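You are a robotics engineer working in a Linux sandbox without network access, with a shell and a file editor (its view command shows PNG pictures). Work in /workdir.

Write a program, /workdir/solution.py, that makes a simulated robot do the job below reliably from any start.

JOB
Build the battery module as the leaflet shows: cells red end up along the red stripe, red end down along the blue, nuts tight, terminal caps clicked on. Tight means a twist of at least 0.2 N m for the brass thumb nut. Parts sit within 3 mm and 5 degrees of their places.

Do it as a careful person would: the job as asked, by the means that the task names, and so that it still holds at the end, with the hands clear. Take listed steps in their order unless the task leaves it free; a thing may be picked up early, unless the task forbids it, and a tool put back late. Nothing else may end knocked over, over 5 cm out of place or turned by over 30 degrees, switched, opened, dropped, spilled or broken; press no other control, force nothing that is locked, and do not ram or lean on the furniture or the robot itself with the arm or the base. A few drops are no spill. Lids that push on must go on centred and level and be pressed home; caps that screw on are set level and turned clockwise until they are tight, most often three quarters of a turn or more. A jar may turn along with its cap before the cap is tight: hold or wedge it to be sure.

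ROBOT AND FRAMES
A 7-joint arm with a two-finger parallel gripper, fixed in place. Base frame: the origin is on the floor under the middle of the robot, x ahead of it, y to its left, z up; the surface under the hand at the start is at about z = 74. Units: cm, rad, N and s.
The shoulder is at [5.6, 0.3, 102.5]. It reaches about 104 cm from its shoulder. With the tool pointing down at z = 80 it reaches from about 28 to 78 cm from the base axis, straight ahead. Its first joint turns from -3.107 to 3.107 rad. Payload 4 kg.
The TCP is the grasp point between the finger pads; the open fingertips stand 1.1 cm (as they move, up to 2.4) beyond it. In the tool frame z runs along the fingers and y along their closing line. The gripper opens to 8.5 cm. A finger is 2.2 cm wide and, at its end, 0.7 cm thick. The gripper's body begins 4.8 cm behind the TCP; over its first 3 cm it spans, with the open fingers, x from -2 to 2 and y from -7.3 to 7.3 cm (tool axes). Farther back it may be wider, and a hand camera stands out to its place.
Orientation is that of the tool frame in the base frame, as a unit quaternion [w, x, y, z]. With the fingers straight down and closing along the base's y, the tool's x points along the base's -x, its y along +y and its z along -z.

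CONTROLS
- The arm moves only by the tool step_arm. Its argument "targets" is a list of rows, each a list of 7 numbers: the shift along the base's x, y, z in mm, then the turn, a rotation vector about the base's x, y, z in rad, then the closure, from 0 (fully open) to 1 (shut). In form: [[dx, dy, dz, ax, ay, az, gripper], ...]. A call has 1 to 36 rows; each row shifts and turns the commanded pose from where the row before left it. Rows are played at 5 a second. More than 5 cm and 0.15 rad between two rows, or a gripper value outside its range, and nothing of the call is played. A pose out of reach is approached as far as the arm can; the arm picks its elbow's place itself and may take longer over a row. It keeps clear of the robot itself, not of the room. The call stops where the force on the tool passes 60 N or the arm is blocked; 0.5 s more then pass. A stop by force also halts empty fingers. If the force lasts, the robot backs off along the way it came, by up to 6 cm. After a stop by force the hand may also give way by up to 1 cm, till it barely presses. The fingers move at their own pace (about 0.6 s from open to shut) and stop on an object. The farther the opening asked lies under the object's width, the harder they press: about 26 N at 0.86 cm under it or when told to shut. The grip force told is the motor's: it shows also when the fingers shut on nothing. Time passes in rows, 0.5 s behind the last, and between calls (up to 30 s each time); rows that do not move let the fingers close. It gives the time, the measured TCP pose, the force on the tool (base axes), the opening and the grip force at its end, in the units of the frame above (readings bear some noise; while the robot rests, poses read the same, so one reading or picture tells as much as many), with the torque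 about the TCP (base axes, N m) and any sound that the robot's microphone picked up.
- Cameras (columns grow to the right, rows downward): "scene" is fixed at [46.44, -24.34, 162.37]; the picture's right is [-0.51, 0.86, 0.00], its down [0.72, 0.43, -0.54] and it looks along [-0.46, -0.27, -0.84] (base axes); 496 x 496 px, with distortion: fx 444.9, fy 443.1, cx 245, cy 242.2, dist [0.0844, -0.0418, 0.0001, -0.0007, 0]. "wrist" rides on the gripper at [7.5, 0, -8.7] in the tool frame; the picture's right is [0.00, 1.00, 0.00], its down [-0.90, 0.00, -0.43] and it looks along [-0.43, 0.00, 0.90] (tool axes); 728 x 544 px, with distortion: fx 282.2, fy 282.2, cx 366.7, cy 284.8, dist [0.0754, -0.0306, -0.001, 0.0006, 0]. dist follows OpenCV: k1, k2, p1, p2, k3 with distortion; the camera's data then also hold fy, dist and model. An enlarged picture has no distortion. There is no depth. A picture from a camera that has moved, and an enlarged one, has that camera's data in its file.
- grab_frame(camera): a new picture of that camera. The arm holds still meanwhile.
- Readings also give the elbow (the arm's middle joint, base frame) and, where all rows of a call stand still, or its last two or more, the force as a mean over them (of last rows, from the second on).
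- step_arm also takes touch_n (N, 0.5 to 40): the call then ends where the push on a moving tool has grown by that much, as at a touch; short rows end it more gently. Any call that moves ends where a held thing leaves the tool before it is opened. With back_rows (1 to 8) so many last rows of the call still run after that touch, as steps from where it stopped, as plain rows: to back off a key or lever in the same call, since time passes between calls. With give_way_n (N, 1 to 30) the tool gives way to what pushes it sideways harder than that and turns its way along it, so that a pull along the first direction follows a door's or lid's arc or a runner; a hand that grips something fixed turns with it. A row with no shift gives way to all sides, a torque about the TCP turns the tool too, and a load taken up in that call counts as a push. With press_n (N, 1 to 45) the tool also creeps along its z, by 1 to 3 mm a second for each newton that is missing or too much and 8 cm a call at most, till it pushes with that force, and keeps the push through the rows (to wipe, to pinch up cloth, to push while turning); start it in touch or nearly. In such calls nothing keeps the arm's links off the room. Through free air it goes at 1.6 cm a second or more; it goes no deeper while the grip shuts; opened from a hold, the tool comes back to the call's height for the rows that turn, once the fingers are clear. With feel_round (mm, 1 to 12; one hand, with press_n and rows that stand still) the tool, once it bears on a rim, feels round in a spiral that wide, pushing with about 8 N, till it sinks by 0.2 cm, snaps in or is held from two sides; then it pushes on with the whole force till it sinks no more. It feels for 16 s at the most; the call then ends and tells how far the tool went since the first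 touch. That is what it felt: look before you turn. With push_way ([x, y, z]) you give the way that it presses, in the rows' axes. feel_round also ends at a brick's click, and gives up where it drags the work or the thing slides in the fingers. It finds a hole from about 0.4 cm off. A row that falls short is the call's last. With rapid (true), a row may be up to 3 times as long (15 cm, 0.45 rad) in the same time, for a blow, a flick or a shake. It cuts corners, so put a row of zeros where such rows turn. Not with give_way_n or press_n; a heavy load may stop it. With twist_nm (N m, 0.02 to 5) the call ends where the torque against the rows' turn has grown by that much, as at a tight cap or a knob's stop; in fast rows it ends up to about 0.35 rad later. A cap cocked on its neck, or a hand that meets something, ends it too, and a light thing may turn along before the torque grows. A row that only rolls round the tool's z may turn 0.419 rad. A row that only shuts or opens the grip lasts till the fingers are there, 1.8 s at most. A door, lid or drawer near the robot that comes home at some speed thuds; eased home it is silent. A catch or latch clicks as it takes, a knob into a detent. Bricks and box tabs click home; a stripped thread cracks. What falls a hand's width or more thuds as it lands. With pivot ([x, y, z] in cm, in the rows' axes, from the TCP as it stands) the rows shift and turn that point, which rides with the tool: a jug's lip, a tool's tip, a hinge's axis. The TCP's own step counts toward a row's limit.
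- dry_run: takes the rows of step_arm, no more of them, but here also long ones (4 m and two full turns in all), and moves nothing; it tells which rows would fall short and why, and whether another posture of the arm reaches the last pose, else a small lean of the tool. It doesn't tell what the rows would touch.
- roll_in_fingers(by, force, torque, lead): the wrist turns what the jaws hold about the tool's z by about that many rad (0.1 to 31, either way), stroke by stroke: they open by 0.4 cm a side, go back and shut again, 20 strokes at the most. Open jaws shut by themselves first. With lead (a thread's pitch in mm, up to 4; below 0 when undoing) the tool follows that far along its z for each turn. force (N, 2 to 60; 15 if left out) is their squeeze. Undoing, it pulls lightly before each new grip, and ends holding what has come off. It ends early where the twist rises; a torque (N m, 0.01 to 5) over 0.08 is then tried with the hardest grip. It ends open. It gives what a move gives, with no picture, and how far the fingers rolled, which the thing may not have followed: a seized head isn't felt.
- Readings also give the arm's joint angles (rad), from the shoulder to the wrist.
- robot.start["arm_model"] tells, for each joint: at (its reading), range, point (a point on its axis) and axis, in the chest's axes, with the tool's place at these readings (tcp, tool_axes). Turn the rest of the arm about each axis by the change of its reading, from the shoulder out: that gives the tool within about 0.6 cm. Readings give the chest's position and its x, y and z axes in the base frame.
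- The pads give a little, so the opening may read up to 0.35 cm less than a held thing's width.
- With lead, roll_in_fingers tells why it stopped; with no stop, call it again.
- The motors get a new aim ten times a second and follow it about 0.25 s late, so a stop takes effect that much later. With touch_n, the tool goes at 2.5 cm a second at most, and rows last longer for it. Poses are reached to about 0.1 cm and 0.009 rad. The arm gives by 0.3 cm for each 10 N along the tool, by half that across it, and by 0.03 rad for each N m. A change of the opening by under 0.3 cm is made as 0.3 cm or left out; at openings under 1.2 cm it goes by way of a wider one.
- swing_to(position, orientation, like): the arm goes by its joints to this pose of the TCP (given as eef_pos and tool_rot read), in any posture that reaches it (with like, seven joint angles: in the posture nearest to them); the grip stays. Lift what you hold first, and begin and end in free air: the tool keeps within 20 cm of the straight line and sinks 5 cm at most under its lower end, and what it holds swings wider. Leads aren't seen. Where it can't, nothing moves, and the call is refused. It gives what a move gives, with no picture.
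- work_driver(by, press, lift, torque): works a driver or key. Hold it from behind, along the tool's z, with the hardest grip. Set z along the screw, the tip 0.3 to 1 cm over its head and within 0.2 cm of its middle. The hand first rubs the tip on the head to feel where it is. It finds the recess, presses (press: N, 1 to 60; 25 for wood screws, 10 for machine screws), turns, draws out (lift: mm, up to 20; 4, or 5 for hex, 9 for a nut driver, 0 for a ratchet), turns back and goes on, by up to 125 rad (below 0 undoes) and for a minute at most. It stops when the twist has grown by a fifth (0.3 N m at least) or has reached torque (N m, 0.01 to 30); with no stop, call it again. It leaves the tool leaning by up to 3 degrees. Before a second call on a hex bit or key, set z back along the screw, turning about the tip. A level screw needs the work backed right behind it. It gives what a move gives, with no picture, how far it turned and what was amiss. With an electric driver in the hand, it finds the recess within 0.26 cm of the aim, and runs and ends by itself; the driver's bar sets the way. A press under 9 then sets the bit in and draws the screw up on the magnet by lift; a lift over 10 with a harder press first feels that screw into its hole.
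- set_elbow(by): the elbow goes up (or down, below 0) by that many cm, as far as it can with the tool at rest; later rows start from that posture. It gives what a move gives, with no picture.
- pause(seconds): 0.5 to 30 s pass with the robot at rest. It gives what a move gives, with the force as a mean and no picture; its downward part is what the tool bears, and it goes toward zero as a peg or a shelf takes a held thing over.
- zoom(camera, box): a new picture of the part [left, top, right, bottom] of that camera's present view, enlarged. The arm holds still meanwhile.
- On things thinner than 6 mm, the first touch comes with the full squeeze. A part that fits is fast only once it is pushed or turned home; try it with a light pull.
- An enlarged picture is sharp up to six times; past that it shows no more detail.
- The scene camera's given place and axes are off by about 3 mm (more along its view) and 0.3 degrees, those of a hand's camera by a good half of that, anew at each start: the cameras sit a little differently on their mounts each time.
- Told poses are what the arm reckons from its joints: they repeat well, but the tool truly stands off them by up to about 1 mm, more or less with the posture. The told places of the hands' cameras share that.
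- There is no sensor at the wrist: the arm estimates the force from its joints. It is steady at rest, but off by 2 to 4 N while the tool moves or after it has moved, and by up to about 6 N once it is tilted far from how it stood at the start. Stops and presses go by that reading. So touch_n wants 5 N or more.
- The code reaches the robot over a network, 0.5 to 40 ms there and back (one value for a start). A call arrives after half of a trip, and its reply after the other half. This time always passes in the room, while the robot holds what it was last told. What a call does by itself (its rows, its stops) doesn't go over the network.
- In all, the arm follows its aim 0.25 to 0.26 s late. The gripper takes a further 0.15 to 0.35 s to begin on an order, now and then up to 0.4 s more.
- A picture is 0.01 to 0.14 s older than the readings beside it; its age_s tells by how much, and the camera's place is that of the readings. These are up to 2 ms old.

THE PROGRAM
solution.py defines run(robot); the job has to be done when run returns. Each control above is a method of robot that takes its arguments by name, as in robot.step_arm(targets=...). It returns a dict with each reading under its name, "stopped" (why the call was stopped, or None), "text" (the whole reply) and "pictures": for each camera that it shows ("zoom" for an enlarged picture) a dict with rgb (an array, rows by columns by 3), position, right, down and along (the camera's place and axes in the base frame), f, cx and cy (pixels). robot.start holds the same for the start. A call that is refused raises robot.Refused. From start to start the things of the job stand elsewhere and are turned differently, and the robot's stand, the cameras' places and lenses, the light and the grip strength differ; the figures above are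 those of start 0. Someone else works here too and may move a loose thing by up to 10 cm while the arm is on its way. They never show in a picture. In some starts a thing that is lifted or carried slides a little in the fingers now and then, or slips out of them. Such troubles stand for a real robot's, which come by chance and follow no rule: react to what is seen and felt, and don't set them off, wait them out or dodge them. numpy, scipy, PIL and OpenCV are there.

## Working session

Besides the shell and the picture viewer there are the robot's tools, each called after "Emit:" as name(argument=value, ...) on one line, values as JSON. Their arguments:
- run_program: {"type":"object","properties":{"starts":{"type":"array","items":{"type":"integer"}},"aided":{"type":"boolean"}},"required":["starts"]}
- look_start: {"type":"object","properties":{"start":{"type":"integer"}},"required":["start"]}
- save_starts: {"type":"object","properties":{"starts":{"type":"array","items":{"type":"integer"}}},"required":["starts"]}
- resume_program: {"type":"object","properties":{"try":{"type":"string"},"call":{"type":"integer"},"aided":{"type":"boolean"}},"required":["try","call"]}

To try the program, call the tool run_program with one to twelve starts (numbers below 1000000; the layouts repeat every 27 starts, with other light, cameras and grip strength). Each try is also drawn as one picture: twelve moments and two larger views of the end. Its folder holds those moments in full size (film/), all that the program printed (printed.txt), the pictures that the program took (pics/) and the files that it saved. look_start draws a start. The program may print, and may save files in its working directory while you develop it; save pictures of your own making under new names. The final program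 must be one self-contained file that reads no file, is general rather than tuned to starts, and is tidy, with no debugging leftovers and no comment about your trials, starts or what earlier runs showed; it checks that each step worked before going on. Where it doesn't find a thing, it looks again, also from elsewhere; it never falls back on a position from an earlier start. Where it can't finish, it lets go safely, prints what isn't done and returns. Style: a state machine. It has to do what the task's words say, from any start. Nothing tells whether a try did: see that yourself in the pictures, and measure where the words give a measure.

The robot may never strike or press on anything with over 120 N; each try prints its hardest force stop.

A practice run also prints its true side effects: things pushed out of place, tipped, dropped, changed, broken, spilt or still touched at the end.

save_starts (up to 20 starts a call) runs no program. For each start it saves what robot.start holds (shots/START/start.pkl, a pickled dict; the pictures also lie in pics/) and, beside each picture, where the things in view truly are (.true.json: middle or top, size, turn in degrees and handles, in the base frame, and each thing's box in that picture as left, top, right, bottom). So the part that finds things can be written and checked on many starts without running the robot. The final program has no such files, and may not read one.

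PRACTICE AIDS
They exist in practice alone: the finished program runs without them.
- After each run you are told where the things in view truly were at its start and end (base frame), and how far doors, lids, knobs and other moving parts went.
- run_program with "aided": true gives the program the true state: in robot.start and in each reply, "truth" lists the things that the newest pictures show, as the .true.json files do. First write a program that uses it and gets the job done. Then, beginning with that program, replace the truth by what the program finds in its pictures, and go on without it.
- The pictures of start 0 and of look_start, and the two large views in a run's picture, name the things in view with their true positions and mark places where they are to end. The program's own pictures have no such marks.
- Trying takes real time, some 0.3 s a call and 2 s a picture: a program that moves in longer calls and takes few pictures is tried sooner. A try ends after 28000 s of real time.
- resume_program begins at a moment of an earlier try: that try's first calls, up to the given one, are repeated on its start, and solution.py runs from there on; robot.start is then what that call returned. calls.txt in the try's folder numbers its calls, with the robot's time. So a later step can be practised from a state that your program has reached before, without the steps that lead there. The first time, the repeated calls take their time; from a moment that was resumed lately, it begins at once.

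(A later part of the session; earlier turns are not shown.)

```bash
cd /workdir && cat src/40_world.py src/50_arm.py
```

```text
# ---------------------------------------------------------------- what lies where

SHOULDER = np.array([6.0, 0.0, 102.5])
SEARCH_ORDER = (['leaflet'], ['base'], ['frame'], ['clamp'], ['tray'], ['cell'], ['cooler', 'bar'], ['nut'],
                ['red cap'], ['rack'], ['black cap'])


def reach_of(point):
    return float(np.hypot(point[0] - SHOULDER[0], point[1] - SHOULDER[1]))


def bearing_of(point):
    return float(np.arctan2(point[1] - SHOULDER[1], point[0] - SHOULDER[0]))


def convincing(colour, fit):
    return colour > 0.65 and fit.support > 0.3 and colour + fit.support > 1.28


@dataclass(eq=False)
class Thing:
    name: str
    pose: np.ndarray
    warmth: float = 0.0         # how coppery it has looked
    merit: float = 0.0          # how well it matched when last seen
    sharpness: float = 0.0      # pixels per cm of the picture that it was last measured in
    showing: float = 0.0        # how well it matches in the newest picture

    @property
    def kind(self):
        return KINDS[self.name]

    @property
    def solids(self):
        return self.kind.shape.solids.moved(self.pose)

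    @property
    def middle(self):
        return carry(self.pose, self.kind.shape.solids.poses[0, :3, 3])


class World:
    """The things on the table, kept up to date from pictures."""

    def __init__(self):
        self.table = NOMINAL_TABLE
        self.things = []            # all that stands on the table, the base included
        self.mounted = []           # parts of the module, with poses in the base's frame
        self.held = None
        self.grid = lattice(np.arange(-80, 95), np.arange(-85, 86), NOMINAL_TABLE).reshape(171, 175, 3)
        self.bare = np.zeros(self.grid.shape[:2], bool)     # where the table's own top has been seen

    def all(self, name):
        return [thing for thing in self.things if thing.name == name]

    def one(self, name):
        return next(iter(self.all(name)), None)

    def expected(self, name):
        """How many things of a kind should be on the table."""
        return KINDS[name].count - sum(thing.name == name for thing in self.mounted + [self.held] if thing)

    def missing(self, name):
        return max(0, self.expected(name) - len(self.all(name)))

    def shape_of(self, thing):
        """The thing's shape; that of the base includes what is mounted on it."""
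        if thing.name != 'base' or not self.mounted:
            return thing.kind.shape
        shape = Shape()
        shape.include(thing.kind.shape, np.eye(4))
        for part in self.mounted:
            shape.include(part.kind.shape, part.pose)
        return shape

    def solids(self, but=()):
        total = Solids()
        for thing in self.things + ([self.held] if self.held else []):
            if thing not in but:
                total += self.shape_of(thing).solids.moved(thing.pose)
        return total

    def own_solids(self, thing):
        """What hides a thing's colours, apart from the thing itself."""
        solids = self.solids(but=[thing])
        if thing.name == 'base':
            for part in self.mounted:
                solids += part.solids.moved(thing.pose)
        return solids

    # ---- one thing

    def looseness(self, thing, slack):
        """Uncertainty of a thing's pose: it rests on the table, or perhaps askew on the rack."""
        spin = min(0.1, 0.4 * slack / thing.kind.radius ** 0.5) if thing.kind.span else 0
        if thing.name in ('frame', 'clamp'):
            return np.array([slack, slack, slack, 0.25 * slack, 0.15 * slack, spin])
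        if thing.name == 'cell':
            spin = 0.2 * slack * (abs(thing.pose[2, 2]) < 0.5)
        return np.array([slack, slack, 0, 0, 0, spin])

    def measure(self, view, thing, slack, blockers, either_way=True):
        """Fits a thing near its pose; a bar is tried either way round."""
        starts = [thing.pose] + ([thing.pose @ at(yaw=np.pi)] if thing.name == 'bar' and either_way else [])
        fits = [fit_edges(view, self.shape_of(thing), start, self.looseness(thing, slack), blockers)
                for start in starts]
        return max(fits, key=lambda fit: fit.support)

    @staticmethod
    def adopt(view, thing, fit):
        thing.pose, thing.sharpness = fit.pose, view.sharpness(thing.middle) * fit.share

    @staticmethod
    def note_warmth(view, bar, T):
        spots = view.project(carry(T, bar.kind.shape.patches[0][1]))
        warmth = view.lookup(view.colours['warmth'], spots)[view.lookup(view.clear, spots)]
        if len(warmth) > 8:
            bar.warmth = max(bar.warmth, float(np.percentile(warmth, 70)))

    def judge(self, view, thing, T):
        """Colour score of a thing at a pose, and the share of it that is in sight."""
        others = self.own_solids(thing)
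        known = view.clear & ~view.cover(others, 0.1)
        (score,), (share,) = colour_score(view, thing.kind.shape, T, known, others)
        return score, share

    def confirm(self, view, thing):
        """Measures a thing anew. True: it is there; False: it is gone; None: the picture leaves a doubt."""
        score, share = self.judge(view, thing, thing.pose)
        thing.showing = 0.0
        if share < 0.35:
            return None
        fit = self.measure(view, thing, 0.35, self.solids(but=[thing]))
        fitted, _ = self.judge(view, thing, fit.pose)
        sharpness = view.sharpness(thing.middle) * fit.share
        if convincing(fitted, fit):
            if thing.name == 'bar':
                self.note_warmth(view, thing, fit.pose)
            thing.showing = fitted + fit.support + 0.4 * share
            thing.merit = max(thing.merit, thing.showing)
            moved = distance(fit.pose[:3, 3], thing.pose[:3, 3]) > 0.4 and fitted > score + 0.05
            if moved or sharpness > 0.7 * thing.sharpness:
                self.adopt(view, thing, fit)
            return True if fit.support > 0.72 or thing.name in ('cell', 'base') else None
        colour, telling = max(score, fitted), sharpness > min(10.0, 0.7 * thing.sharpness)
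        gone = colour < 0.3 or (telling and fit.support < 0.7 and (colour < 0.5 or fit.support < 0.25))
        return False if share > 0.5 and gone else None

    # ---- the whole picture

    def table_region(self, view):
        """Mask of the table top within the arm's working range."""
        table = ((view.colours['table'] > 0.6) & view.clear).astype(np.uint8)
        table = cv2.morphologyEx(table, cv2.MORPH_OPEN, np.ones((9, 9), np.uint8))
        region = np.zeros_like(table)
        if table.any():
            cv2.fillConvexPoly(region, cv2.convexHull(cv2.findNonZero(table)), 1)
        v, u = np.nonzero(region)
        region[v, u] = np.linalg.norm(view.on_plane(np.c_[u, v], self.table)[:, :2] - SHOULDER[:2], axis=1) < 104
        return (region > 0) & view.clear

    def note_bare_table(self, view):
        pixels = view.project(self.grid)
        seen = view.lookup(view.clear & ~view.cover(self.solids(), 0.8), pixels)
        seen &= np.linalg.norm(self.grid[..., :2] - view.eye[:2], axis=2) < 1.3 * (view.eye[2] - self.table)
        self.bare[seen] = view.lookup(cv2.dilate(view.colours['table'], np.ones((3, 3))), pixels)[seen] > 0.4

    def bare_spots(self, but):
        """x, y and the radius of bare table round it, for places all over the table."""
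        bare = self.bare | (but.solids.gap(self.grid, 3.0) < 2.0)
        room = cv2.distanceTransform(bare.astype(np.uint8), cv2.DIST_L2, 5)
        return np.c_[self.grid[room > 2][:, :2], room[room > 2]]

    def candidates(self, view, name, region):
        """Poses at which a thing of this name may be."""
        kind = KINDS[name]
        known = view.clear & ~view.cover(self.solids(), 0.1)
        starts = [start for rest in kind.rests
                  for start in proposals(view, kind, rest, self.table, region & known, known, self.missing(name) + 1)]
        if name == 'cell' and self.one('tray'):
            holes = [self.one('tray').pose @ at(x, y, 0.4) for x, y in TRAY_HOLES]
            starts = [start for start in starts if self.one('tray').solids.gap(carry(start, UP * 3.25) - UP * 2) > 0]
            starts += [hole @ rest for hole in holes for rest in (UPRIGHT, RED_END_DOWN)
                       if all(distance(cell.middle[:2], hole[:2, 3]) > 1.5 for cell in self.all('cell'))]
        return starts

    def seek(self, view, names, region):
        """Things that match where the picture shows something unknown, the best first."""
        found = []
        for name in filter(self.expected, names):
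            for start in self.candidates(view, name, region):
                thing = Thing(name, start)
                fit = self.measure(view, thing, 0.8 if name == 'frame' else 0.25, self.solids())
                score, share = self.judge(view, thing, fit.pose)
                if convincing(score, fit) and share > (0.25 if name in ('leaflet', 'rack') else 0.45):
                    self.adopt(view, thing, fit)
                    thing.merit = score + fit.support + 0.4 * share
                    if name == 'bar':
                        self.note_warmth(view, thing, fit.pose)
                    found.append(thing)
        return sorted(found, key=lambda thing: -thing.merit)

    @staticmethod
    def same_place(view, a, b):
        if a.name == b.name == 'cell':
            return distance(a.middle, b.middle) < 1.6
        covers = view.cover(a.solids), view.cover(b.solids)
        return (covers[0] & covers[1]).sum() > 0.4 * min(covers[0].sum(), covers[1].sum())

    def update(self, view):
        """Checks what is known against a picture and takes in what is new.

        Things that the picture leaves in doubt compete with what is found in it.
        """
        doubted = []
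        for thing in list(self.things):
            there = self.confirm(view, thing)
            if there is None:
                doubted.append(thing)
            elif not there:
                self.things.remove(thing)
        region = self.table_region(view)
        for names in SEARCH_ORDER:
            old = [thing for thing in doubted if thing.name in names]
            self.things = [thing for thing in self.things if thing not in old]
            new = self.seek(view, names, region)
            for thing in old:
                near = [other for other in new if other.name == thing.name and distance(other.middle, thing.middle) < 14]
                thing.merit -= 0.3 if any(other.merit > thing.showing + 0.1 for other in near) else 0.01
                for other in near:
                    if distance(other.middle, thing.middle) < 1.5:
                        other.warmth = max(other.warmth, thing.warmth)
            kept = [thing for thing in self.things if thing.name in names]
            self.things = [thing for thing in self.things if thing not in kept]
            rivals, kept = sorted(kept + old + new, key=lambda thing: -thing.merit), []
            for thing in rivals:
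                room = sum(other.name == thing.name for other in kept) < self.expected(thing.name)
                if room and not any(self.same_place(view, thing, other) for other in kept
                                    if thing in new or other in new):
                    kept.append(thing)
            self.things += kept
        self.note_bare_table(view)


# ---------------------------------------------------------------- the arm

UPPER_ARM, FOREARM, HAND_LENGTH = 42.07, 31.44, 30.95
STRETCH = 72.0              # farthest distance of the wrist from the shoulder that is used
SAFE_HEIGHT = 11.5          # above all the parts


class Setback(Exception):
    """A step has not gone as planned."""


def pointing_down(yaw, tilt=0.0, roll=0.0):
    """Tool axes with the camera's side toward yaw; tilt lifts that side, roll lifts one finger."""
    return (at(yaw=yaw) @ about_x(np.pi) @ about_y(tilt) @ about_x(roll))[:3, :3]


def polar(reach, bearing, z):
    return np.array([SHOULDER[0] + reach * np.cos(bearing), SHOULDER[1] + reach * np.sin(bearing), z])


def wrist_of(T):
    return T[:3, 3] - HAND_LENGTH * T[:3, 2]


def strain(T, stretch=STRETCH):
    """How awkward a tool pose is for the arm with its elbow up; infinite where it can't be taken."""
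    span = wrist_of(T) - SHOULDER
    length = np.linalg.norm(span)
    if not 24 < length <= stretch or np.hypot(span[0], span[1]) < 20:
        return np.inf
    left = unit(np.cross(UP, span))
    droop = np.arccos((length ** 2 + FOREARM ** 2 - UPPER_ARM ** 2) / (2 * length * FOREARM))
    forearm = turn(left * droop) @ span / length
    hinge = unit(np.cross(forearm, T[:3, 2]))
    bend = angle_between(forearm, T[:3, 2])
    twist = angle_between(-hinge, T[:3, 1])
    margins = np.array([bend - 0.2, 1.99 - bend, hinge @ left + 0.3, 2.75 - twist])
    if margins.min() < 0:
        return np.inf
    return 0.05 * twist ** 2 + 0.15 * max(0.0, length - 70) ** 2 + 20 * (np.maximum(0.2 - margins, 0) ** 2).sum()


def within_reach(T):
    """The pose, drawn toward the robot as far as needed."""
    span = wrist_of(T) - SHOULDER
    flat = np.hypot(span[0], span[1])
    excess = max(0.0, flat - np.sqrt(max((STRETCH - 0.02) ** 2 - span[2] ** 2, 400)))
    return shifted(T, -excess * span * (1, 1, 0) / flat)


def arm_coordinates(T):
    """Reach, bearing, height, lean (2) and yaw; the last three are relative to the bearing."""
    bearing = bearing_of(T[:3, 3])
    axes = turn(-bearing * UP) @ T[:3, :3]
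    lean = shortest_turn(-UP, axes[:, 2])
    return np.array([reach_of(T[:3, 3]), bearing, T[2, 3], lean[0], lean[1], yaw_of(turn(-lean) @ axes)])


def arm_pose(coordinates):
    reach, bearing, z, lean_x, lean_y, yaw = coordinates
    return pose(polar(reach, bearing, z), turn(bearing * UP) @ turn([lean_x, lean_y, 0]) @ pointing_down(yaw))


def sweep(start, end, pace=4.0):
    """Poses from start (left out) to end on an arc round the robot, easing in and out."""
    a, b = arm_coordinates(start), arm_coordinates(end)
    change = b - a
    length = np.linalg.norm(change[:3] * (1, max(a[0], b[0]), 1))
    angle = abs(change[1] + change[5]) + np.hypot(change[3], change[4]) + abs(change[1]) * np.hypot(a[3], a[4])
    count = int(np.ceil(1.3 * max(length / pace, angle / 0.135, 0.1)))
    share = np.arange(1, count + 1) / count
    share -= 0.3 * np.sin(2 * np.pi * share) / (2 * np.pi)
    return [within_reach(arm_pose(a + s * change)) for s in share[:-1]] + [end]


def line(start, end, pace=3.0):
    """Poses from start (left out) to end on a straight line."""
    count = int(np.ceil(max(distance(start[:3, 3], end[:3, 3]) / pace, lean_between(start, end) / 0.13, 0.1)))
    return [blend(start, end, share) for share in np.arange(1, count + 1) / count]


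class Arm:
    """The readings scatter a little, so moves are reckoned from the aim: the pose that the arm was sent to."""

    def __init__(self, robot):
        self.robot = robot
        self.reading = robot.start
        self.aim = self.pose
        self.closure = float(np.clip(1 - self.opening / FULL_OPENING, 0, 1))

    @property
    def pose(self):
        w, x, y, z = self.reading['tool_rot']
        return pose(self.reading['eef_pos'], Rotation.from_quat([x, y, z, w]).as_matrix())

    @property
    def opening(self):
        return float(self.reading['grip_width'])

    @property
    def text(self):
        return self.reading['text'].lower()

    @property
    def snapped(self):
        return re.search(r'heard:.*(snap|click)', self.text) is not None

    def solids(self):
        return hand_in_sight(self.opening).moved(self.pose)

    def note(self, reading):
        """Takes in the reply to a move whose end the robot chose."""
        self.reading = reading
        self.aim = self.pose

    def ask_opening(self, opening):
        """Sets the opening for the moves that follow."""
        self.closure = float(np.clip(1 - opening / FULL_OPENING, 0, 1))

    def play(self, poses, **options):
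        """Moves through the poses. Returns why the arm stopped early, or None."""
        stations = [self.aim]
        for goal in poses:
            stations += line(stations[-1], goal, 4.8)
        for first in range(0, len(stations) - 1, 36):
            batch = stations[first:first + 37]
            rows = [[*map(float, 10 * (b[:3, 3] - a[:3, 3])), *map(float, turn_vector(b[:3, :3] @ a[:3, :3].T)), self.closure]
                    for a, b in zip(batch, batch[1:])]
            self.reading, self.aim = self.robot.step_arm(targets=rows, **options), batch[-1]
            if self.reading['stopped'] or options.keys() - {'touch_n'}:
                self.aim = self.pose
            if self.reading['stopped']:
                return self.reading['stopped']
        return None

    def follow(self, poses, tolerance=0.2):
        """Moves through free air, and takes out what the arm then stands off the last pose."""
        goal = poses[-1]
        for _ in range(4):
            stop = self.play(poses)
            if stop:
                raise Setback(stop)
            self.aim = blend(self.aim, self.pose, 0.5 if distance(goal[:3, 3], self.pose[:3, 3]) < 0.25 else 1.0)
            if distance(self.aim[:3, 3], goal[:3, 3]) < tolerance and lean_between(self.aim, goal) < 0.003 + 0.03 * tolerance:
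                return
            poses = [goal]

    def go(self, goal, tolerance=0.2, pace=3.0):
        """Moves through free air in a straight line."""
        self.follow(line(self.aim, goal, pace), tolerance)

    def feel(self, goal, force, pace=0.5, **options):
        """Moves in a line until the goal or a touch. Tells whether it touched."""
        stop = self.play(line(self.aim, goal, pace), touch_n=force, **options)
        if stop and 'force' not in stop:
            raise Setback(stop)
        return bool(stop)

    def grip(self, opening):
        self.ask_opening(opening)
        self.play([self.aim] * 2)

    def roll(self, angle, **options):
        """Turns a nut down its thread, stroke by stroke. Returns how far the fingers rolled."""
        self.note(self.robot.roll_in_fingers(by=float(angle), force=15, lead=1.0, **options))
        self.ask_opening(self.opening)
        return float(re.search(r'fingers rolled: (\S+)', self.text).group(1))

    def swing(self, goal):
        """Goes to a pose by the joints, into the posture with the elbow up."""
        x, y, z, w = map(float, Rotation.from_matrix(goal[:3, :3]).as_quat())
        self.note(self.robot.swing_to(position=goal[:3, 3].tolist(), orientation=[w, x, y, z],
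                                      like=[bearing_of(goal[:3, 3]), 0.1, 0, 1.4, 0, 1.9, 0]))


class Eye:
    """The camera on the wrist."""

    def __init__(self, robot, arm):
        self.robot, self.arm = robot, arm
        self.lens = robot.start['pictures']['wrist']
        self.mount = inverse(arm.pose) @ View(self.lens).told
        self.correction = np.eye(4)

    def wide(self):
        picture = self.robot.grab_frame(camera='wrist')['pictures']['wrist']
        return View(picture, self.correction, self.arm.solids())

    def close_up(self, points):
        """An enlarged picture of the points' surroundings."""
        lens, size = self.lens, np.array(self.lens['rgb'].shape[1::-1], float)
        local = carry(inverse(self.arm.pose @ self.mount @ self.correction), points)
        flat = local[:, :2] / np.maximum(local[:, 2:], 1.0)
        stretch = 1 + lens['dist'][0] * np.minimum((flat ** 2).sum(1, keepdims=True), 1.0)
        pixels = np.clip(lens['f'] * flat * stretch + (lens['cx'], lens['cy']), 0, size)
        low, high = pixels.min(0), pixels.max(0)
        half = size / 2 * np.clip(((high - low) / size).max() + 0.03, 0.2, 0.9)
        middle = np.clip((low + high) / 2, half, size - half)
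        box = [int(round(value)) for value in (*(middle - half), *(middle + half))]
        picture = self.robot.zoom(camera='wrist', box=box)['pictures']['zoom']
        return View(picture, self.correction, self.arm.solids())
```

```bash
cd /workdir && cat src/60_plan.py
```

```text
# ---------------------------------------------------------------- grips and ways

@dataclass(frozen=True)
class Hold:
    """How an upright part is taken."""
    centre: tuple           # the point of the part that comes between the pads
    lowest: float           # how far down the fingertips may go, from the part's underside
    width: float
    is_round: bool
    lift: float = 3.5       # how far it has to rise straight up


HOLDS = {
    'base': Hold((0, 0, 2.6), 1.5, 6.2, False, 0.5),
    'cooler': Hold((0, 0, 1.6), 0.6, 1.6, False),
    'cell': Hold((0, 0, 5.8), 4.95, 1.8, True, 7.2),
    'frame': Hold((0, 0, 2.2), 1.25, 1.7, True),
    'bar': Hold((2.6, 0, 1.1), 0.5, 1.2, True),
    'clamp': Hold((0, 0, 0.45), 0.0, 5.4, False),
    'nut': Hold((0, 0, 0.9), 0.25, 2.6, True),
    'red cap': Hold((0, 0, 0.9), 0.25, 1.5, True),
    'black cap': Hold((0, 0, 0.9), 0.25, 1.5, True),
}
YAWS = np.arange(24) * np.pi / 12
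SLANT = np.radians(35)      # between the fingers and a part that is to be turned over
RAKE_OPENING = 6.0
RAKE_GAP = 0.5              # between the fingers and the plate as they come down behind it
WRIST_SKIN = (palm_solids() + wrist_solids()).skin(1.6)


@dataclass
class Grip:
    tool: np.ndarray        # where the tool goes to take the part
    in_hand: np.ndarray     # the part's pose in the tool's frame once it is held
    centre: np.ndarray      # the point between the pads, in the part's frame
    width: float
    lift: float
    cost: float
    opening: float = 0.0


@dataclass
class Plan:
    thing: Thing
    grip: Grip
    goal: np.ndarray        # where the part is to go: in the base's frame if it is mounted
    mounts: bool
    cost: float


@functools.lru_cache(maxsize=None)
def hand_skin(opening):
    return finger_solids(opening).skin(0.45), np.vstack([knuckle_solids(opening).skin(1.1), WRIST_SKIN])


def upright_grips(thing, tilts=(0, 0.1, -0.1, 0.2, -0.2, 0.33, -0.33, 0.47, 0.6), rolls=(0, 0.1, -0.1, 0.2, -0.2, 0.3, -0.3)):
    """Grips from above on a standing part, leaning more or less."""
    hold = HOLDS[thing.name]
    frame = thing.pose @ RED_END_DOWN if thing.name == 'cell' and thing.pose[2, 2] < 0 else thing.pose
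    centre = np.array(hold.centre, float)

    def tool(yaw, tilt, roll):
        axes = pointing_down(yaw, tilt, roll)
        tip_height = hold.lowest + 1.1 * abs(np.sin(tilt)) + (hold.width / 2 + 0.3) * abs(np.sin(roll))
        beyond = (centre[2] - tip_height) / -axes[2, 2]
        return frame @ pose(centre + axes[:, 2] * (beyond - tip_depth(hold.width)), axes)

    rolls = [0] if hold.is_round else [roll for roll in rolls if abs(roll) * hold.width < 0.7]
    return [Grip(tool(yaw, tilt, roll), inverse(tool(yaw, tilt, 0)) @ thing.pose,
                 carry(inverse(thing.pose) @ frame, centre), hold.width, hold.lift,
                 4 * abs(tilt) + 0.3 * (tilt < 0) + 12 * abs(roll))
            for tilt in tilts for roll in rolls for yaw in (YAWS if hold.is_round else (0, np.pi))]


def slanting_grips(thing, end):
    """Grips on a round part from beyond one of its ends (1: top, -1: bottom), for a quarter turn."""
    radius, half_length = thing.kind.shape.solids.halves[0, [0, 2]]
    along = -end * thing.pose[:3, 2]
    if abs(along[2]) > 0.7:
        acrosses = [unit(np.cross(along, (np.cos(yaw), np.sin(yaw), 0))) for yaw in YAWS]
    else:
        acrosses = [unit(np.cross(np.cross(along, -UP), along))]
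    grips = []
    for across in acrosses:
        z, x = np.cos(SLANT) * along + np.sin(SLANT) * across, np.sin(SLANT) * along - np.cos(SLANT) * across
        depth = min(3.0, 2 * half_length - 0.7)
        tip = thing.middle + along * (depth - half_length) + across * (radius - 0.16 - 1.1 * np.cos(SLANT))
        tool = pose(tip - z * tip_depth(2 * radius), np.column_stack([x, np.cross(z, x), z]))
        centre = carry(inverse(thing.pose), thing.middle + along * (max(depth - 0.85, 0.3) - half_length))
        grips.append(Grip(tool, inverse(tool) @ thing.pose, centre, 2 * radius, HOLDS[thing.name].lift, 0.0))
    return grips


def lying_grips(thing):
    """Grips from above across a round part that lies on its side."""
    radius = thing.kind.shape.solids.halves[0, 0]
    heading = np.arctan2(thing.pose[1, 2], thing.pose[0, 2])
    grips = []
    for yaw, tilt in itertools.product((heading, heading + np.pi), (0, 0.25, 0.5)):
        axes = pointing_down(yaw, tilt)
        beyond = (radius - 0.16 - 1.1 * np.sin(tilt)) / np.cos(tilt)
        tool = pose(thing.middle + axes[:, 2] * (beyond - tip_depth(2 * radius)), axes)
        grips.append(Grip(tool, inverse(tool) @ thing.pose, carry(inverse(thing.pose), thing.middle),
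                          2 * radius, 3.5, 4 * tilt))
    return grips


class Planner:
    def __init__(self, world, arm):
        self.world, self.arm = world, arm

    def hand_room(self, tool, opening, solids):
        """Least gap between the hand and the table or the solids; the hand's upper part wants more."""
        fingers, upper = (carry(tool, points) for points in hand_skin(round(opening, 1)))
        table = self.world.table
        if fingers[:, 2].min() < table + 0.05:
            return -1.0
        return min(solids.gap(fingers, 2.0).min(), solids.gap(upper, 2.4).min() - 0.4, upper[:, 2].min() - table - 0.2)

    @staticmethod
    def crowding(room):
        return np.inf if room < 0.08 else 0.5 / (room + 0.15)

    def usable(self, thing, grips):
        """The grips that the arm can take without touching anything else, the cheapest first."""
        others = self.world.solids(but=[thing])
        for grip in grips:
            grip.cost += max(strain(grip.tool), strain(shifted(grip.tool, UP * grip.lift)))
        queue = sorted((grip for grip in grips if np.isfinite(grip.cost)), key=lambda grip: grip.cost)
        for grip in queue:
            options = []
            for play, penalty in ((1.4, 0.0), (0.7, 0.5)):
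                opening = grip.width + play
                tool = shifted(grip.tool, grip.tool[:3, 2] * min(0.0, tip_depth(grip.width) - tip_depth(opening)))
                options.append((self.crowding(self.hand_room(tool, opening, others)) + penalty, opening))
                if options[0][0] < 0.8:
                    break
            crowding, grip.opening = min(options)
            if np.isfinite(crowding):
                yield grip, grip.cost + crowding

    def mount(self, thing, step, grips):
        """The best grip and seat for mounting a part, or None."""
        base = self.world.one('base')
        others = self.world.solids(but=[thing])
        costs, best = {}, None
        for grip, cost in self.usable(thing, grips):
            if best and grip.cost + 0.4 > best.cost:
                break
            cost += 0.1 * lean_between(grip.tool, self.arm.pose)
            for seat in step.seats(thing):
                tool = base.pose @ seat @ inverse(grip.in_hand)
                key = np.round(tool, 2).tobytes()
                if key not in costs:
                    high = shifted(tool, UP * (SAFE_HEIGHT - 0.7 - step.place[2]))
                    costs[key] = max(strain(tool), strain(high)) + step.preference(inverse(base.pose) @ tool)
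                    if np.isfinite(costs[key]):
                        costs[key] += self.crowding(self.hand_room(tool, grip.width + 0.5, others))
                total = cost + costs[key]
                if np.isfinite(total) and (best is None or total < best.cost):
                    best = Plan(thing, grip, seat, True, total)
        return best

    def free_spots(self, thing, most=12):
        """Places on the bare table, well within reach, with room round them."""
        world = self.world
        spots = world.bare_spots(but=thing)
        spots = spots[[36 < reach_of(spot) < 64 for spot in spots]]
        if not len(spots):
            return []
        others = world.solids(but=[thing])
        room = np.minimum(spots[:, 2], others.gap(np.c_[spots[:, :2], np.full(len(spots), world.table + 0.2)], 14.0))
        merit = np.minimum(room, thing.kind.radius + 10) - 0.1 * np.linalg.norm(spots[:, :2] - thing.middle[:2], axis=1)
        merit[room < min(thing.kind.radius, 4.0) + 2.5] = -np.inf
        chosen = []
        while len(chosen) < most and np.isfinite(merit.max()):
            chosen.append(spots[np.argmax(merit), :2])
            merit[np.linalg.norm(spots[:, :2] - chosen[-1], axis=1) < 5] = -np.inf
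        return chosen

    def ease(self, thing, grips):
        """Cost of the best of these grips; infinite if none can be taken."""
        return next((cost for _, cost in self.usable(thing, grips)), np.inf)

    def placing(self, thing, grip, attitude, follow_up):
        """The best plan for setting down a part that is held with this grip, or None.

        attitude is 1 for upright, -1 for upside down and 0 for lying. follow_up gives
        the cost of going on with the part from the place that it is imagined at.
        """
        others = self.world.solids(but=[thing])
        skin = thing.kind.shape.solids.skin(0.8)
        slope = np.arctan2(grip.in_hand[0, 2], grip.in_hand[2, 2])
        tilt = min((wrap(side * np.arccos(-attitude) - slope) for side in (1, -1)), key=abs)
        plans = []
        for spot in self.free_spots(thing):
            options = []
            for yaw in bearing_of(spot) + YAWS:
                part = pose(axes=pointing_down(yaw, tilt) @ grip.in_hand[:3, :3])
                points = carry(part, skin)
                part[:3, 3] = (*(spot - points[:, :2].mean(0)), self.world.table - points[:, 2].min())
                tool = part @ inverse(grip.in_hand)
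                options.append((max(strain(tool), strain(shifted(tool, UP * 8))), tool, part))
            for effort, tool, part in sorted(options, key=lambda option: option[0]):
                if (effort < 3 and others.gap(carry(part, skin)).min() > 1.5
                        and self.hand_room(tool, grip.width + 1.0, others) > 0.6):
                    cost = effort + self.supposing(thing, part, follow_up)
                    if np.isfinite(cost):
                        plans.append(Plan(thing, grip, part, False, cost))
                    if cost < 0.7 or len(plans) >= 12:
                        return min(plans, key=lambda plan: plan.cost)
        return min(plans, key=lambda plan: plan.cost, default=None)

    def relocate(self, thing, grips, attitude, follow_up):
        """A plan that takes a part with one of these grips and sets it down elsewhere, or None."""
        options = [(grip, cost + 0.1 * lean_between(grip.tool, self.arm.pose))
                   for grip, cost in itertools.islice(self.usable(thing, grips), 8)]
        for grip, cost in sorted(options, key=lambda option: option[1])[:3]:
            plan = self.placing(thing, grip, attitude, follow_up)
            if plan:
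                plan.cost += cost + 5
                return plan
        return None

    def raking(self, plate):
        """Tool poses that hook the fingertips behind a far plate and draw it within reach, or None."""
        outward = plate.pose[:3, 1] * np.sign(plate.pose[:2, 1] @ (plate.pose[:2, 3] - SHOULDER[:2]))
        outward = unit(outward * (1, 1, 0))
        others = self.world.solids(but=[plate])
        for tilt in (0.3, 0.4, 0.5, 0.6, 0.7, 0.8):
            axes = pointing_down(np.arctan2(outward[1], outward[0]), tilt)
            corner = plate.pose[:3, 3] + outward * (2.7 + 0.65 * np.tan(tilt) + RAKE_GAP) + UP * 0.15
            hook = pose(corner - axes @ (-1.1, 0, tip_depth(RAKE_OPENING)), axes)
            if max(strain(hook), strain(shifted(hook, UP * 4))) > 0.5 or self.hand_room(hook, RAKE_OPENING, others) < 0.1:
                continue
            end = None
            for draw in np.arange(1.0, 10.0):
                nearer = shifted(plate.pose, -outward * draw)
                if others.gap(carry(nearer, border(17.6, 5.4, 0.6, 0.6)[0])).min() < 0.5:
                    break
                end = shifted(hook, -outward * (draw + RAKE_GAP))
                if self.supposing(plate, nearer, lambda: self.ease(plate, upright_grips(plate))) < 1.2:
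                    break
            return None if end is None else (hook, end)
        return None

    @staticmethod
    def supposing(thing, T, test):
        """The outcome of a test with the thing imagined at another pose."""
        present, thing.pose = thing.pose, T
        try:
            return test()
        finally:
            thing.pose = present

    def site_ok(self, T, slack=0.0):
        """Whether all steps can be done on a base that stands there."""
        posts = carry(T, [(POST_X, 0, 0), (-POST_X, 0, 0)])
        sockets = carry(T, [(x, y, 0) for x, y in SOCKETS])
        if max(map(reach_of, posts)) > 69.6 + slack or max(map(reach_of, sockets)) > 68.4 + slack:
            return False
        if reach_of(T[:3, 3]) < 40 - slack:
            return False
        leaflet = self.world.one('leaflet')
        swept = np.vstack([circle(*post[:2], self.world.table + 19.5, 10.7, 24) for post in posts])
        return leaflet is None or leaflet.solids.gap(swept).min() > 1.0 - 6 * slack

    def new_site(self, base):
        """Grip, goal and height for sliding or carrying the base to where it can be worked on, or None."""
        others = self.world.solids(but=[base])
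        rim = border(19.6, 10.0, (0.15, 1.2), 0.6)[0]
        inward = -unit((base.pose[:3, 3] - SHOULDER) * (1, 1, 0))
        moves = sorted(itertools.product(np.arange(0, 26, 1.5), np.arange(-15, 16, 1.5), np.arange(-4, 5) * 0.2),
                       key=lambda move: np.hypot(move[0], move[1]) + 9 * abs(move[2]))
        goals = [pose(base.pose[:3, 3] + ahead * inward + aside * np.cross(UP, inward), turn(UP * spin) @ base.pose[:3, :3])
                 for ahead, aside, spin in moves]
        goals = [goal for goal in goals if self.site_ok(shifted(goal, -0.6 * inward))
                 and others.gap(carry(goal, rim)).min() > 1.6 and others.gap(carry(goal, lattice(spread(8, 17), spread(4, 9), 0.2))).min() > 0.5]
        grips = [grip for grip, _ in self.usable(base, upright_grips(base, tilts=(0, 0.1, -0.1, 0.2, 0.3)))]
        for height, goal, grip in itertools.product((0.0, 3.8, 7.6), goals, grips[:3]):
            way = np.array([shifted(T, UP * height) for T in line(base.pose, goal, 1.0)])
            if (np.isfinite(strain(way[-1] @ inverse(grip.in_hand)))
                    and others.gap(np.vstack([carry(T, rim) for T in way]), 1.0).min() > 0.5):
                return grip, goal, height
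        return None

    def way(self, start, goal, opening, load):
        """Poses that lead from start to goal above the things on the table; load is held, in the tool's frame."""
        others = self.world.solids(but=[self.world.held])
        points = np.vstack([*hand_skin(round(opening, 1)), load])[::2]

        def room(poses):
            return others.gap(np.vstack([carry(T, points) for T in poses]), 1.5).min()

        def raised(T, height, inward):
            T = shifted(T, UP * max(0.0, self.world.table + height - carry(T, points)[:, 2].min()))
            return within_reach(shifted(T, -inward * unit((T[:3, 3] - SHOULDER) * (1, 1, 0))))

        wanted = min(0.8, room([start]), room([goal])) - 0.1
        short = distance(start[:3, 3], goal[:3, 3]) < 6 and lean_between(start, goal) < 0.45
        options = []
        for height, inward in [(0, 0)] * int(short) + [(8.3, 0), (SAFE_HEIGHT, 0), (SAFE_HEIGHT, 8), (15, 8), (15, 16), (28, 20)]:
            corners = [start, raised(start, height, 0), raised(start, height, inward),
                       raised(goal, height, inward), raised(goal, height, 0), goal]
            poses = [T for a, b in zip(corners, corners[1:]) if np.abs(a - b).max() > 1e-3 for T in sweep(a, b)] or [goal]
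            options.append((room([T for a, b in zip([start] + poses, poses) for T in line(a, b, 1.5)]), poses))
            if options[-1][0] >= wanted:
                return poses
        return max(options, key=lambda option: option[0])[1]
```

```bash
cd /workdir && sed -n 1,290p src/70_job.py
```

```text
# ---------------------------------------------------------------- the leaflet's steps

@dataclass(frozen=True)
class Step:
    label: str
    name: str
    place: tuple            # of the middle of the part's underside, in the base's frame
    entry: float            # how far above its seat the part first meets the module
    yaw: float = 0.0
    red_up: bool = True
    copper: bool = False
    tightens: bool = False  # the nut is on its post already

    def seats(self, thing):
        """The poses, in the base's frame, in which the part is rightly seated."""
        span = thing.kind.span
        yaws = YAWS if not span else [self.yaw] if self.name == 'bar' else [0, np.pi]
        return [at(*self.place, yaw) @ (UPRIGHT if self.red_up else RED_END_DOWN) for yaw in yaws]

    def preference(self, tool):
        """Extra cost of a tool pose in the base's frame."""
        if self.name == 'nut':
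            return np.inf if tool[2, 2] > -0.9995 else 0.5 * (1 - tool[0, 0] * np.sign(self.place[0]))
        if self.name in ('frame', 'bar'):
            return 0.6 * abs(tool[0, 0])
        return 3.0 * abs(tool[0, 1]) if self.name == 'cell' else 0.0


def leaflet_steps(base):
    """The steps in the leaflet's order.

    Both nuts are run down before either is tightened: a lone tight nut would tip the clamp plate.
    """
    outward = np.sign(base[:2, 0] @ (base[:2, 3] - SHOULDER[:2])) or 1
    row = list(enumerate((x * outward for x in (-3.9, -1.3, 1.3, 3.9)), 1))
    return [Step('cooling plate', 'cooler', (0, 0, 3.6), 0.9),
            *(Step(f'cell {n} on the blue side', 'cell', (x, 1.8, 1.5), 2.1, red_up=False) for n, x in row),
            *(Step(f'cell {n} on the red side', 'cell', (x, -1.8, 1.5), 2.1) for n, x in row),
            Step('upper frame', 'frame', (0, 0, 7.0), 3.0),
            Step('copper bus bar', 'bar', (0, 1.8, 8.0), 0.2, yaw=np.pi, copper=True),
            Step('nickel bus bar', 'bar', (0, -1.8, 8.0), 0.2),
            Step('clamp plate', 'clamp', (0, 0, 8.3), 2.3),
            Step('first nut', 'nut', (POST_X, 0, 9.1), 0.9),
            Step('second nut', 'nut', (-POST_X, 0, 9.1), 0.9),
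            Step('tightening of the second nut', 'nut', (-POST_X, 0, 9.05), 0.9, tightens=True),
            Step('tightening of the first nut', 'nut', (POST_X, 0, 9.05), 0.9, tightens=True),
            Step('red cap', 'red cap', (2.6, -1.8, 9.55), 1.0),
            Step('black cap', 'black cap', (-2.6, 1.8, 9.55), 1.0)]


# ---------------------------------------------------------------- the state machine

COPPER_WARMTH = 0.35
NUT_TWIST = 0.32            # N m
RUN_DOWN = 27.0             # turn that takes a nut from the start of its thread to just above the plate
PATIENCE = 160              # states that one step may take; a setback counts as ten


class Job:
    """Each state is a method that returns the next state."""

    def __init__(self, robot):
        self.robot = robot
        self.arm = Arm(robot)
        self.eye = Eye(robot, self.arm)
        self.world = World()
        self.planner = Planner(self.world, self.arm)
        scene = View(robot.start['pictures']['scene'])
        self.bearing = bearing_of(scene.on_plane(scene.centre[None], NOMINAL_TABLE)[0])
        self.reset()

    def reset(self):
        self.steps = None
        self.plan = None
        self.in_hand = None         # pose of the held part in the tool's frame
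        self.site = None            # pose of the module as seen from where the hand is
        self.misses = 0             # tries at seating the held part
        self.patience = PATIENCE

    def run(self):
        state = self.survey
        while state:
            self.patience -= 1
            try:
                state = state() if self.patience > 0 else self.give_up()
            except (Setback, self.robot.Refused) as setback:
                print(f'Setback in {state.__name__}: {setback}')
                self.patience -= 10
                state = self.recover

    @property
    def step(self):
        return self.steps[0]

    @property
    def base(self):
        if not self.world.one('base'):
            raise Setback('the base is not where it was')
        return self.world.one('base')

    # ---- moving and looking

    def carry_along(self):
        if self.world.held:
            self.world.held.pose = self.arm.pose @ self.in_hand

    def load(self):
        """Points on the held part, in the tool's frame."""
        held = self.world.held
        return carry(self.in_hand, held.kind.shape.solids.skin(0.6)) if held else np.zeros((0, 3))

    def travel(self, goal):
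        opening = max(self.arm.opening, FULL_OPENING * (1 - self.arm.closure))
        self.arm.follow(self.planner.way(self.arm.aim, goal, opening, self.load()))
        self.carry_along()

    def rise(self, height=SAFE_HEIGHT):
        """Goes straight up until the fingers and their load are at this height above the table."""
        arm = self.arm
        lowest = carry(arm.aim, np.vstack([*finger_solids(arm.opening).hulls(), self.load()]))[:, 2].min()
        if lowest < self.world.table + height:
            top = shifted(arm.aim, UP * (self.world.table + height - lowest))
            arm.follow([within_reach(T) for T in line(arm.aim, top)])
        self.carry_along()

    def withdraw(self, height=SAFE_HEIGHT):
        """Takes the empty hand up, opens it and looks down."""
        self.rise(height)
        self.arm.grip(FULL_OPENING)
        return self.look()

    def look(self):
        view = self.eye.wide()
        self.world.update(view)
        return view

    def look_from_above(self, tool):
        """Takes a picture from above a tool pose, unless the hand is there already. Tells whether it did."""
        world = self.world
        above = within_reach(shifted(tool, UP * max(5.0, world.table + 10.8 - tool[2, 3])))
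        while self.planner.hand_room(above, FULL_OPENING, world.solids()) < 0.7 and above[2, 3] < world.table + 25:
            above = within_reach(shifted(above, UP))
        if distance(above[:3, 3], self.arm.pose[:3, 3]) < 2.5 and lean_between(above, self.arm.pose) < 0.4:
            return False
        self.arm.ask_opening(FULL_OPENING)
        self.travel(above)
        self.look()
        return True

    def viewpoints(self):
        """Poses from which the table is seen, the likeliest first."""
        for reach, tilt, height, turns in ((44, 0.45, 34, (-0.33, 0.33)), (32, 0.2, 30, (0.3, -0.3)),
                                           (58, 0.4, 28, (-0.4, 0, 0.4)), (44, 0.4, 34, (1.0, -1.0, -1.7, 1.7))):
            for bearing in np.clip(self.bearing + np.array(turns), -3.0, 3.0):
                yield pose(polar(reach, bearing, self.world.table + height), pointing_down(bearing, tilt))

    def search(self, found, most=None):
        """Looks from one place after another until found() holds."""
        for viewpoint in itertools.islice(self.viewpoints(), most):
            if found():
                break
            self.arm.ask_opening(FULL_OPENING)
            self.travel(viewpoint)
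            self.look()
        return found()

    def locate_module(self, view):
        """Measures the module from where the hand is: the arm's reckoning is a little off in each posture."""
        fit = fit_edges(view, self.world.shape_of(self.base), self.base.pose,
                        np.array([0.08, 0.08, 0.04, 0.001, 0.001, 0.005]), self.world.solids(but=[self.base]))
        self.site = fit.pose if fit.support > 0.45 else self.base.pose

    # ---- getting ready

    def survey(self):
        self.arm.grip(FULL_OPENING)
        self.arm.swing(next(self.viewpoints()))
        self.search(lambda: not any(self.world.missing(name) for name in KINDS), most=4)
        if not self.search(lambda: self.world.one('base')):
            raise Setback('the base was not found')
        self.bearing = bearing_of(self.base.middle)
        return self.choose

    def move_base(self):
        """Draws the base to where the hand can stand upright over all of it."""
        base, arm = self.base, self.arm
        site = self.planner.new_site(base)
        if site is None:
            raise Setback('there is no free place for the base')
        grip, goal, height = site
        if self.look_from_above(grip.tool):
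            return self.choose
        self.close_on(base, grip)
        try:
            arm.play([shifted(T, UP * height) @ inverse(grip.in_hand) for T in [base.pose] + line(base.pose, goal, 0.8)])
            if height:
                arm.feel(shifted(arm.aim, -UP * (height + 0.1)), 10)
            reached = arm.pose @ grip.in_hand
            base.pose, base.sharpness = at(*reached[:2, 3], self.world.table, yaw_of(reached)), 0.0
        finally:
            arm.grip(grip.opening)
        self.withdraw()
        return self.choose

    def calibrate(self):
        """Finds how the camera truly sits, from three views of the base."""
        base, views = self.base, []
        for turned in (-1.3, 0.0, 1.3):
            yaw = bearing_of(base.middle) + turned
            self.travel(within_reach(pose(base.pose[:3, 3] + UP * 15.5, pointing_down(yaw))))
            if not self.world.confirm(self.eye.wide(), base):
                raise Setback('the base is not where it was')
            views.append(self.eye.close_up(np.vstack(base.solids.hulls())))
        for _ in range(2):
            fits = [fit_edges(view, base.kind.shape, base.pose, np.array([0.25, 0.25, 0.15, 0.004, 0.004, 0.02]),
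                              self.world.solids(but=[base])) for view in views]
            if min(fit.support for fit in fits) < 0.5:
                raise Setback('the base was not seen well')
            correction, T = calibrate(views, fits, self.world.table)
            base.pose = at(*T[:2, 3], self.world.table, yaw_of(T))
        self.eye.correction = correction
        for thing in self.world.things:
            thing.sharpness = 0.0
        self.steps = leaflet_steps(base.pose)
        return self.choose

    # ---- choosing a part and a grip

    def suitable(self):
        """The loose parts that could serve the present step."""
        things = self.world.all(self.step.name)
        return [thing for thing in things if thing.warmth > COPPER_WARMTH] if self.step.copper else things

    def plan_for(self, thing):
        """What to do next with this part: mount it, turn it or bring it nearer."""
        planner, step = self.planner, self.step
        end = 1 if step.red_up else -1

        def mounting():
            plan = planner.mount(thing, step, upright_grips(thing))
            return plan.cost if plan else np.inf

        def standing_up():
            return planner.ease(thing, slanting_grips(thing, end))

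        def taking():
            return planner.ease(thing, upright_grips(thing, tilts=(0,)))

        attitude = round(thing.pose[2, 2])
        if attitude == end:
            return (planner.mount(thing, step, upright_grips(thing))
                    or planner.relocate(thing, upright_grips(thing), end, mounting))
        if attitude == -end:
            return (planner.relocate(thing, slanting_grips(thing, -end), 0, standing_up)
                    or planner.relocate(thing, upright_grips(thing), -end, taking))
        return (planner.relocate(thing, slanting_grips(thing, end), end, taking)
                or planner.relocate(thing, lying_grips(thing), 0, standing_up))

    def best_plan(self):
        """Of the parts that need least turning, the plan for the one that is easiest to take."""
        end = 1 if self.step.red_up else -1
        for attitude in (end, 0, -end):
            things = [thing for thing in self.suitable() if round(thing.pose[2, 2]) == attitude]
            things.sort(key=lambda thing: -self.world.solids(but=[thing]).gap(thing.middle + UP, 8.0))
            plans = list(itertools.islice(filter(None, map(self.plan_for, things)), 3 if attitude == end else 1))
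            if plans:
                return min(plans, key=lambda plan: plan.cost)
        return None

    def choose(self):
        if self.steps == []:
            return self.finish
        if not self.search(lambda: self.world.one('base')):
            raise Setback('the base was not found')
        if not self.planner.site_ok(self.base.pose, 0.4 if self.steps else 0.0):
            return self.move_base
        if self.steps is None:
            return self.calibrate
        if self.step.tightens:
            return self.tighten
        if not self.search(self.suitable):
            raise Setback(f'the part for the {self.step.label} was not found')
        self.plan = self.best_plan()
        if self.plan:
            return self.take
        if self.step.name == 'clamp':
            return self.rake
        raise Setback(f'no grip was found for the {self.step.label}')
```

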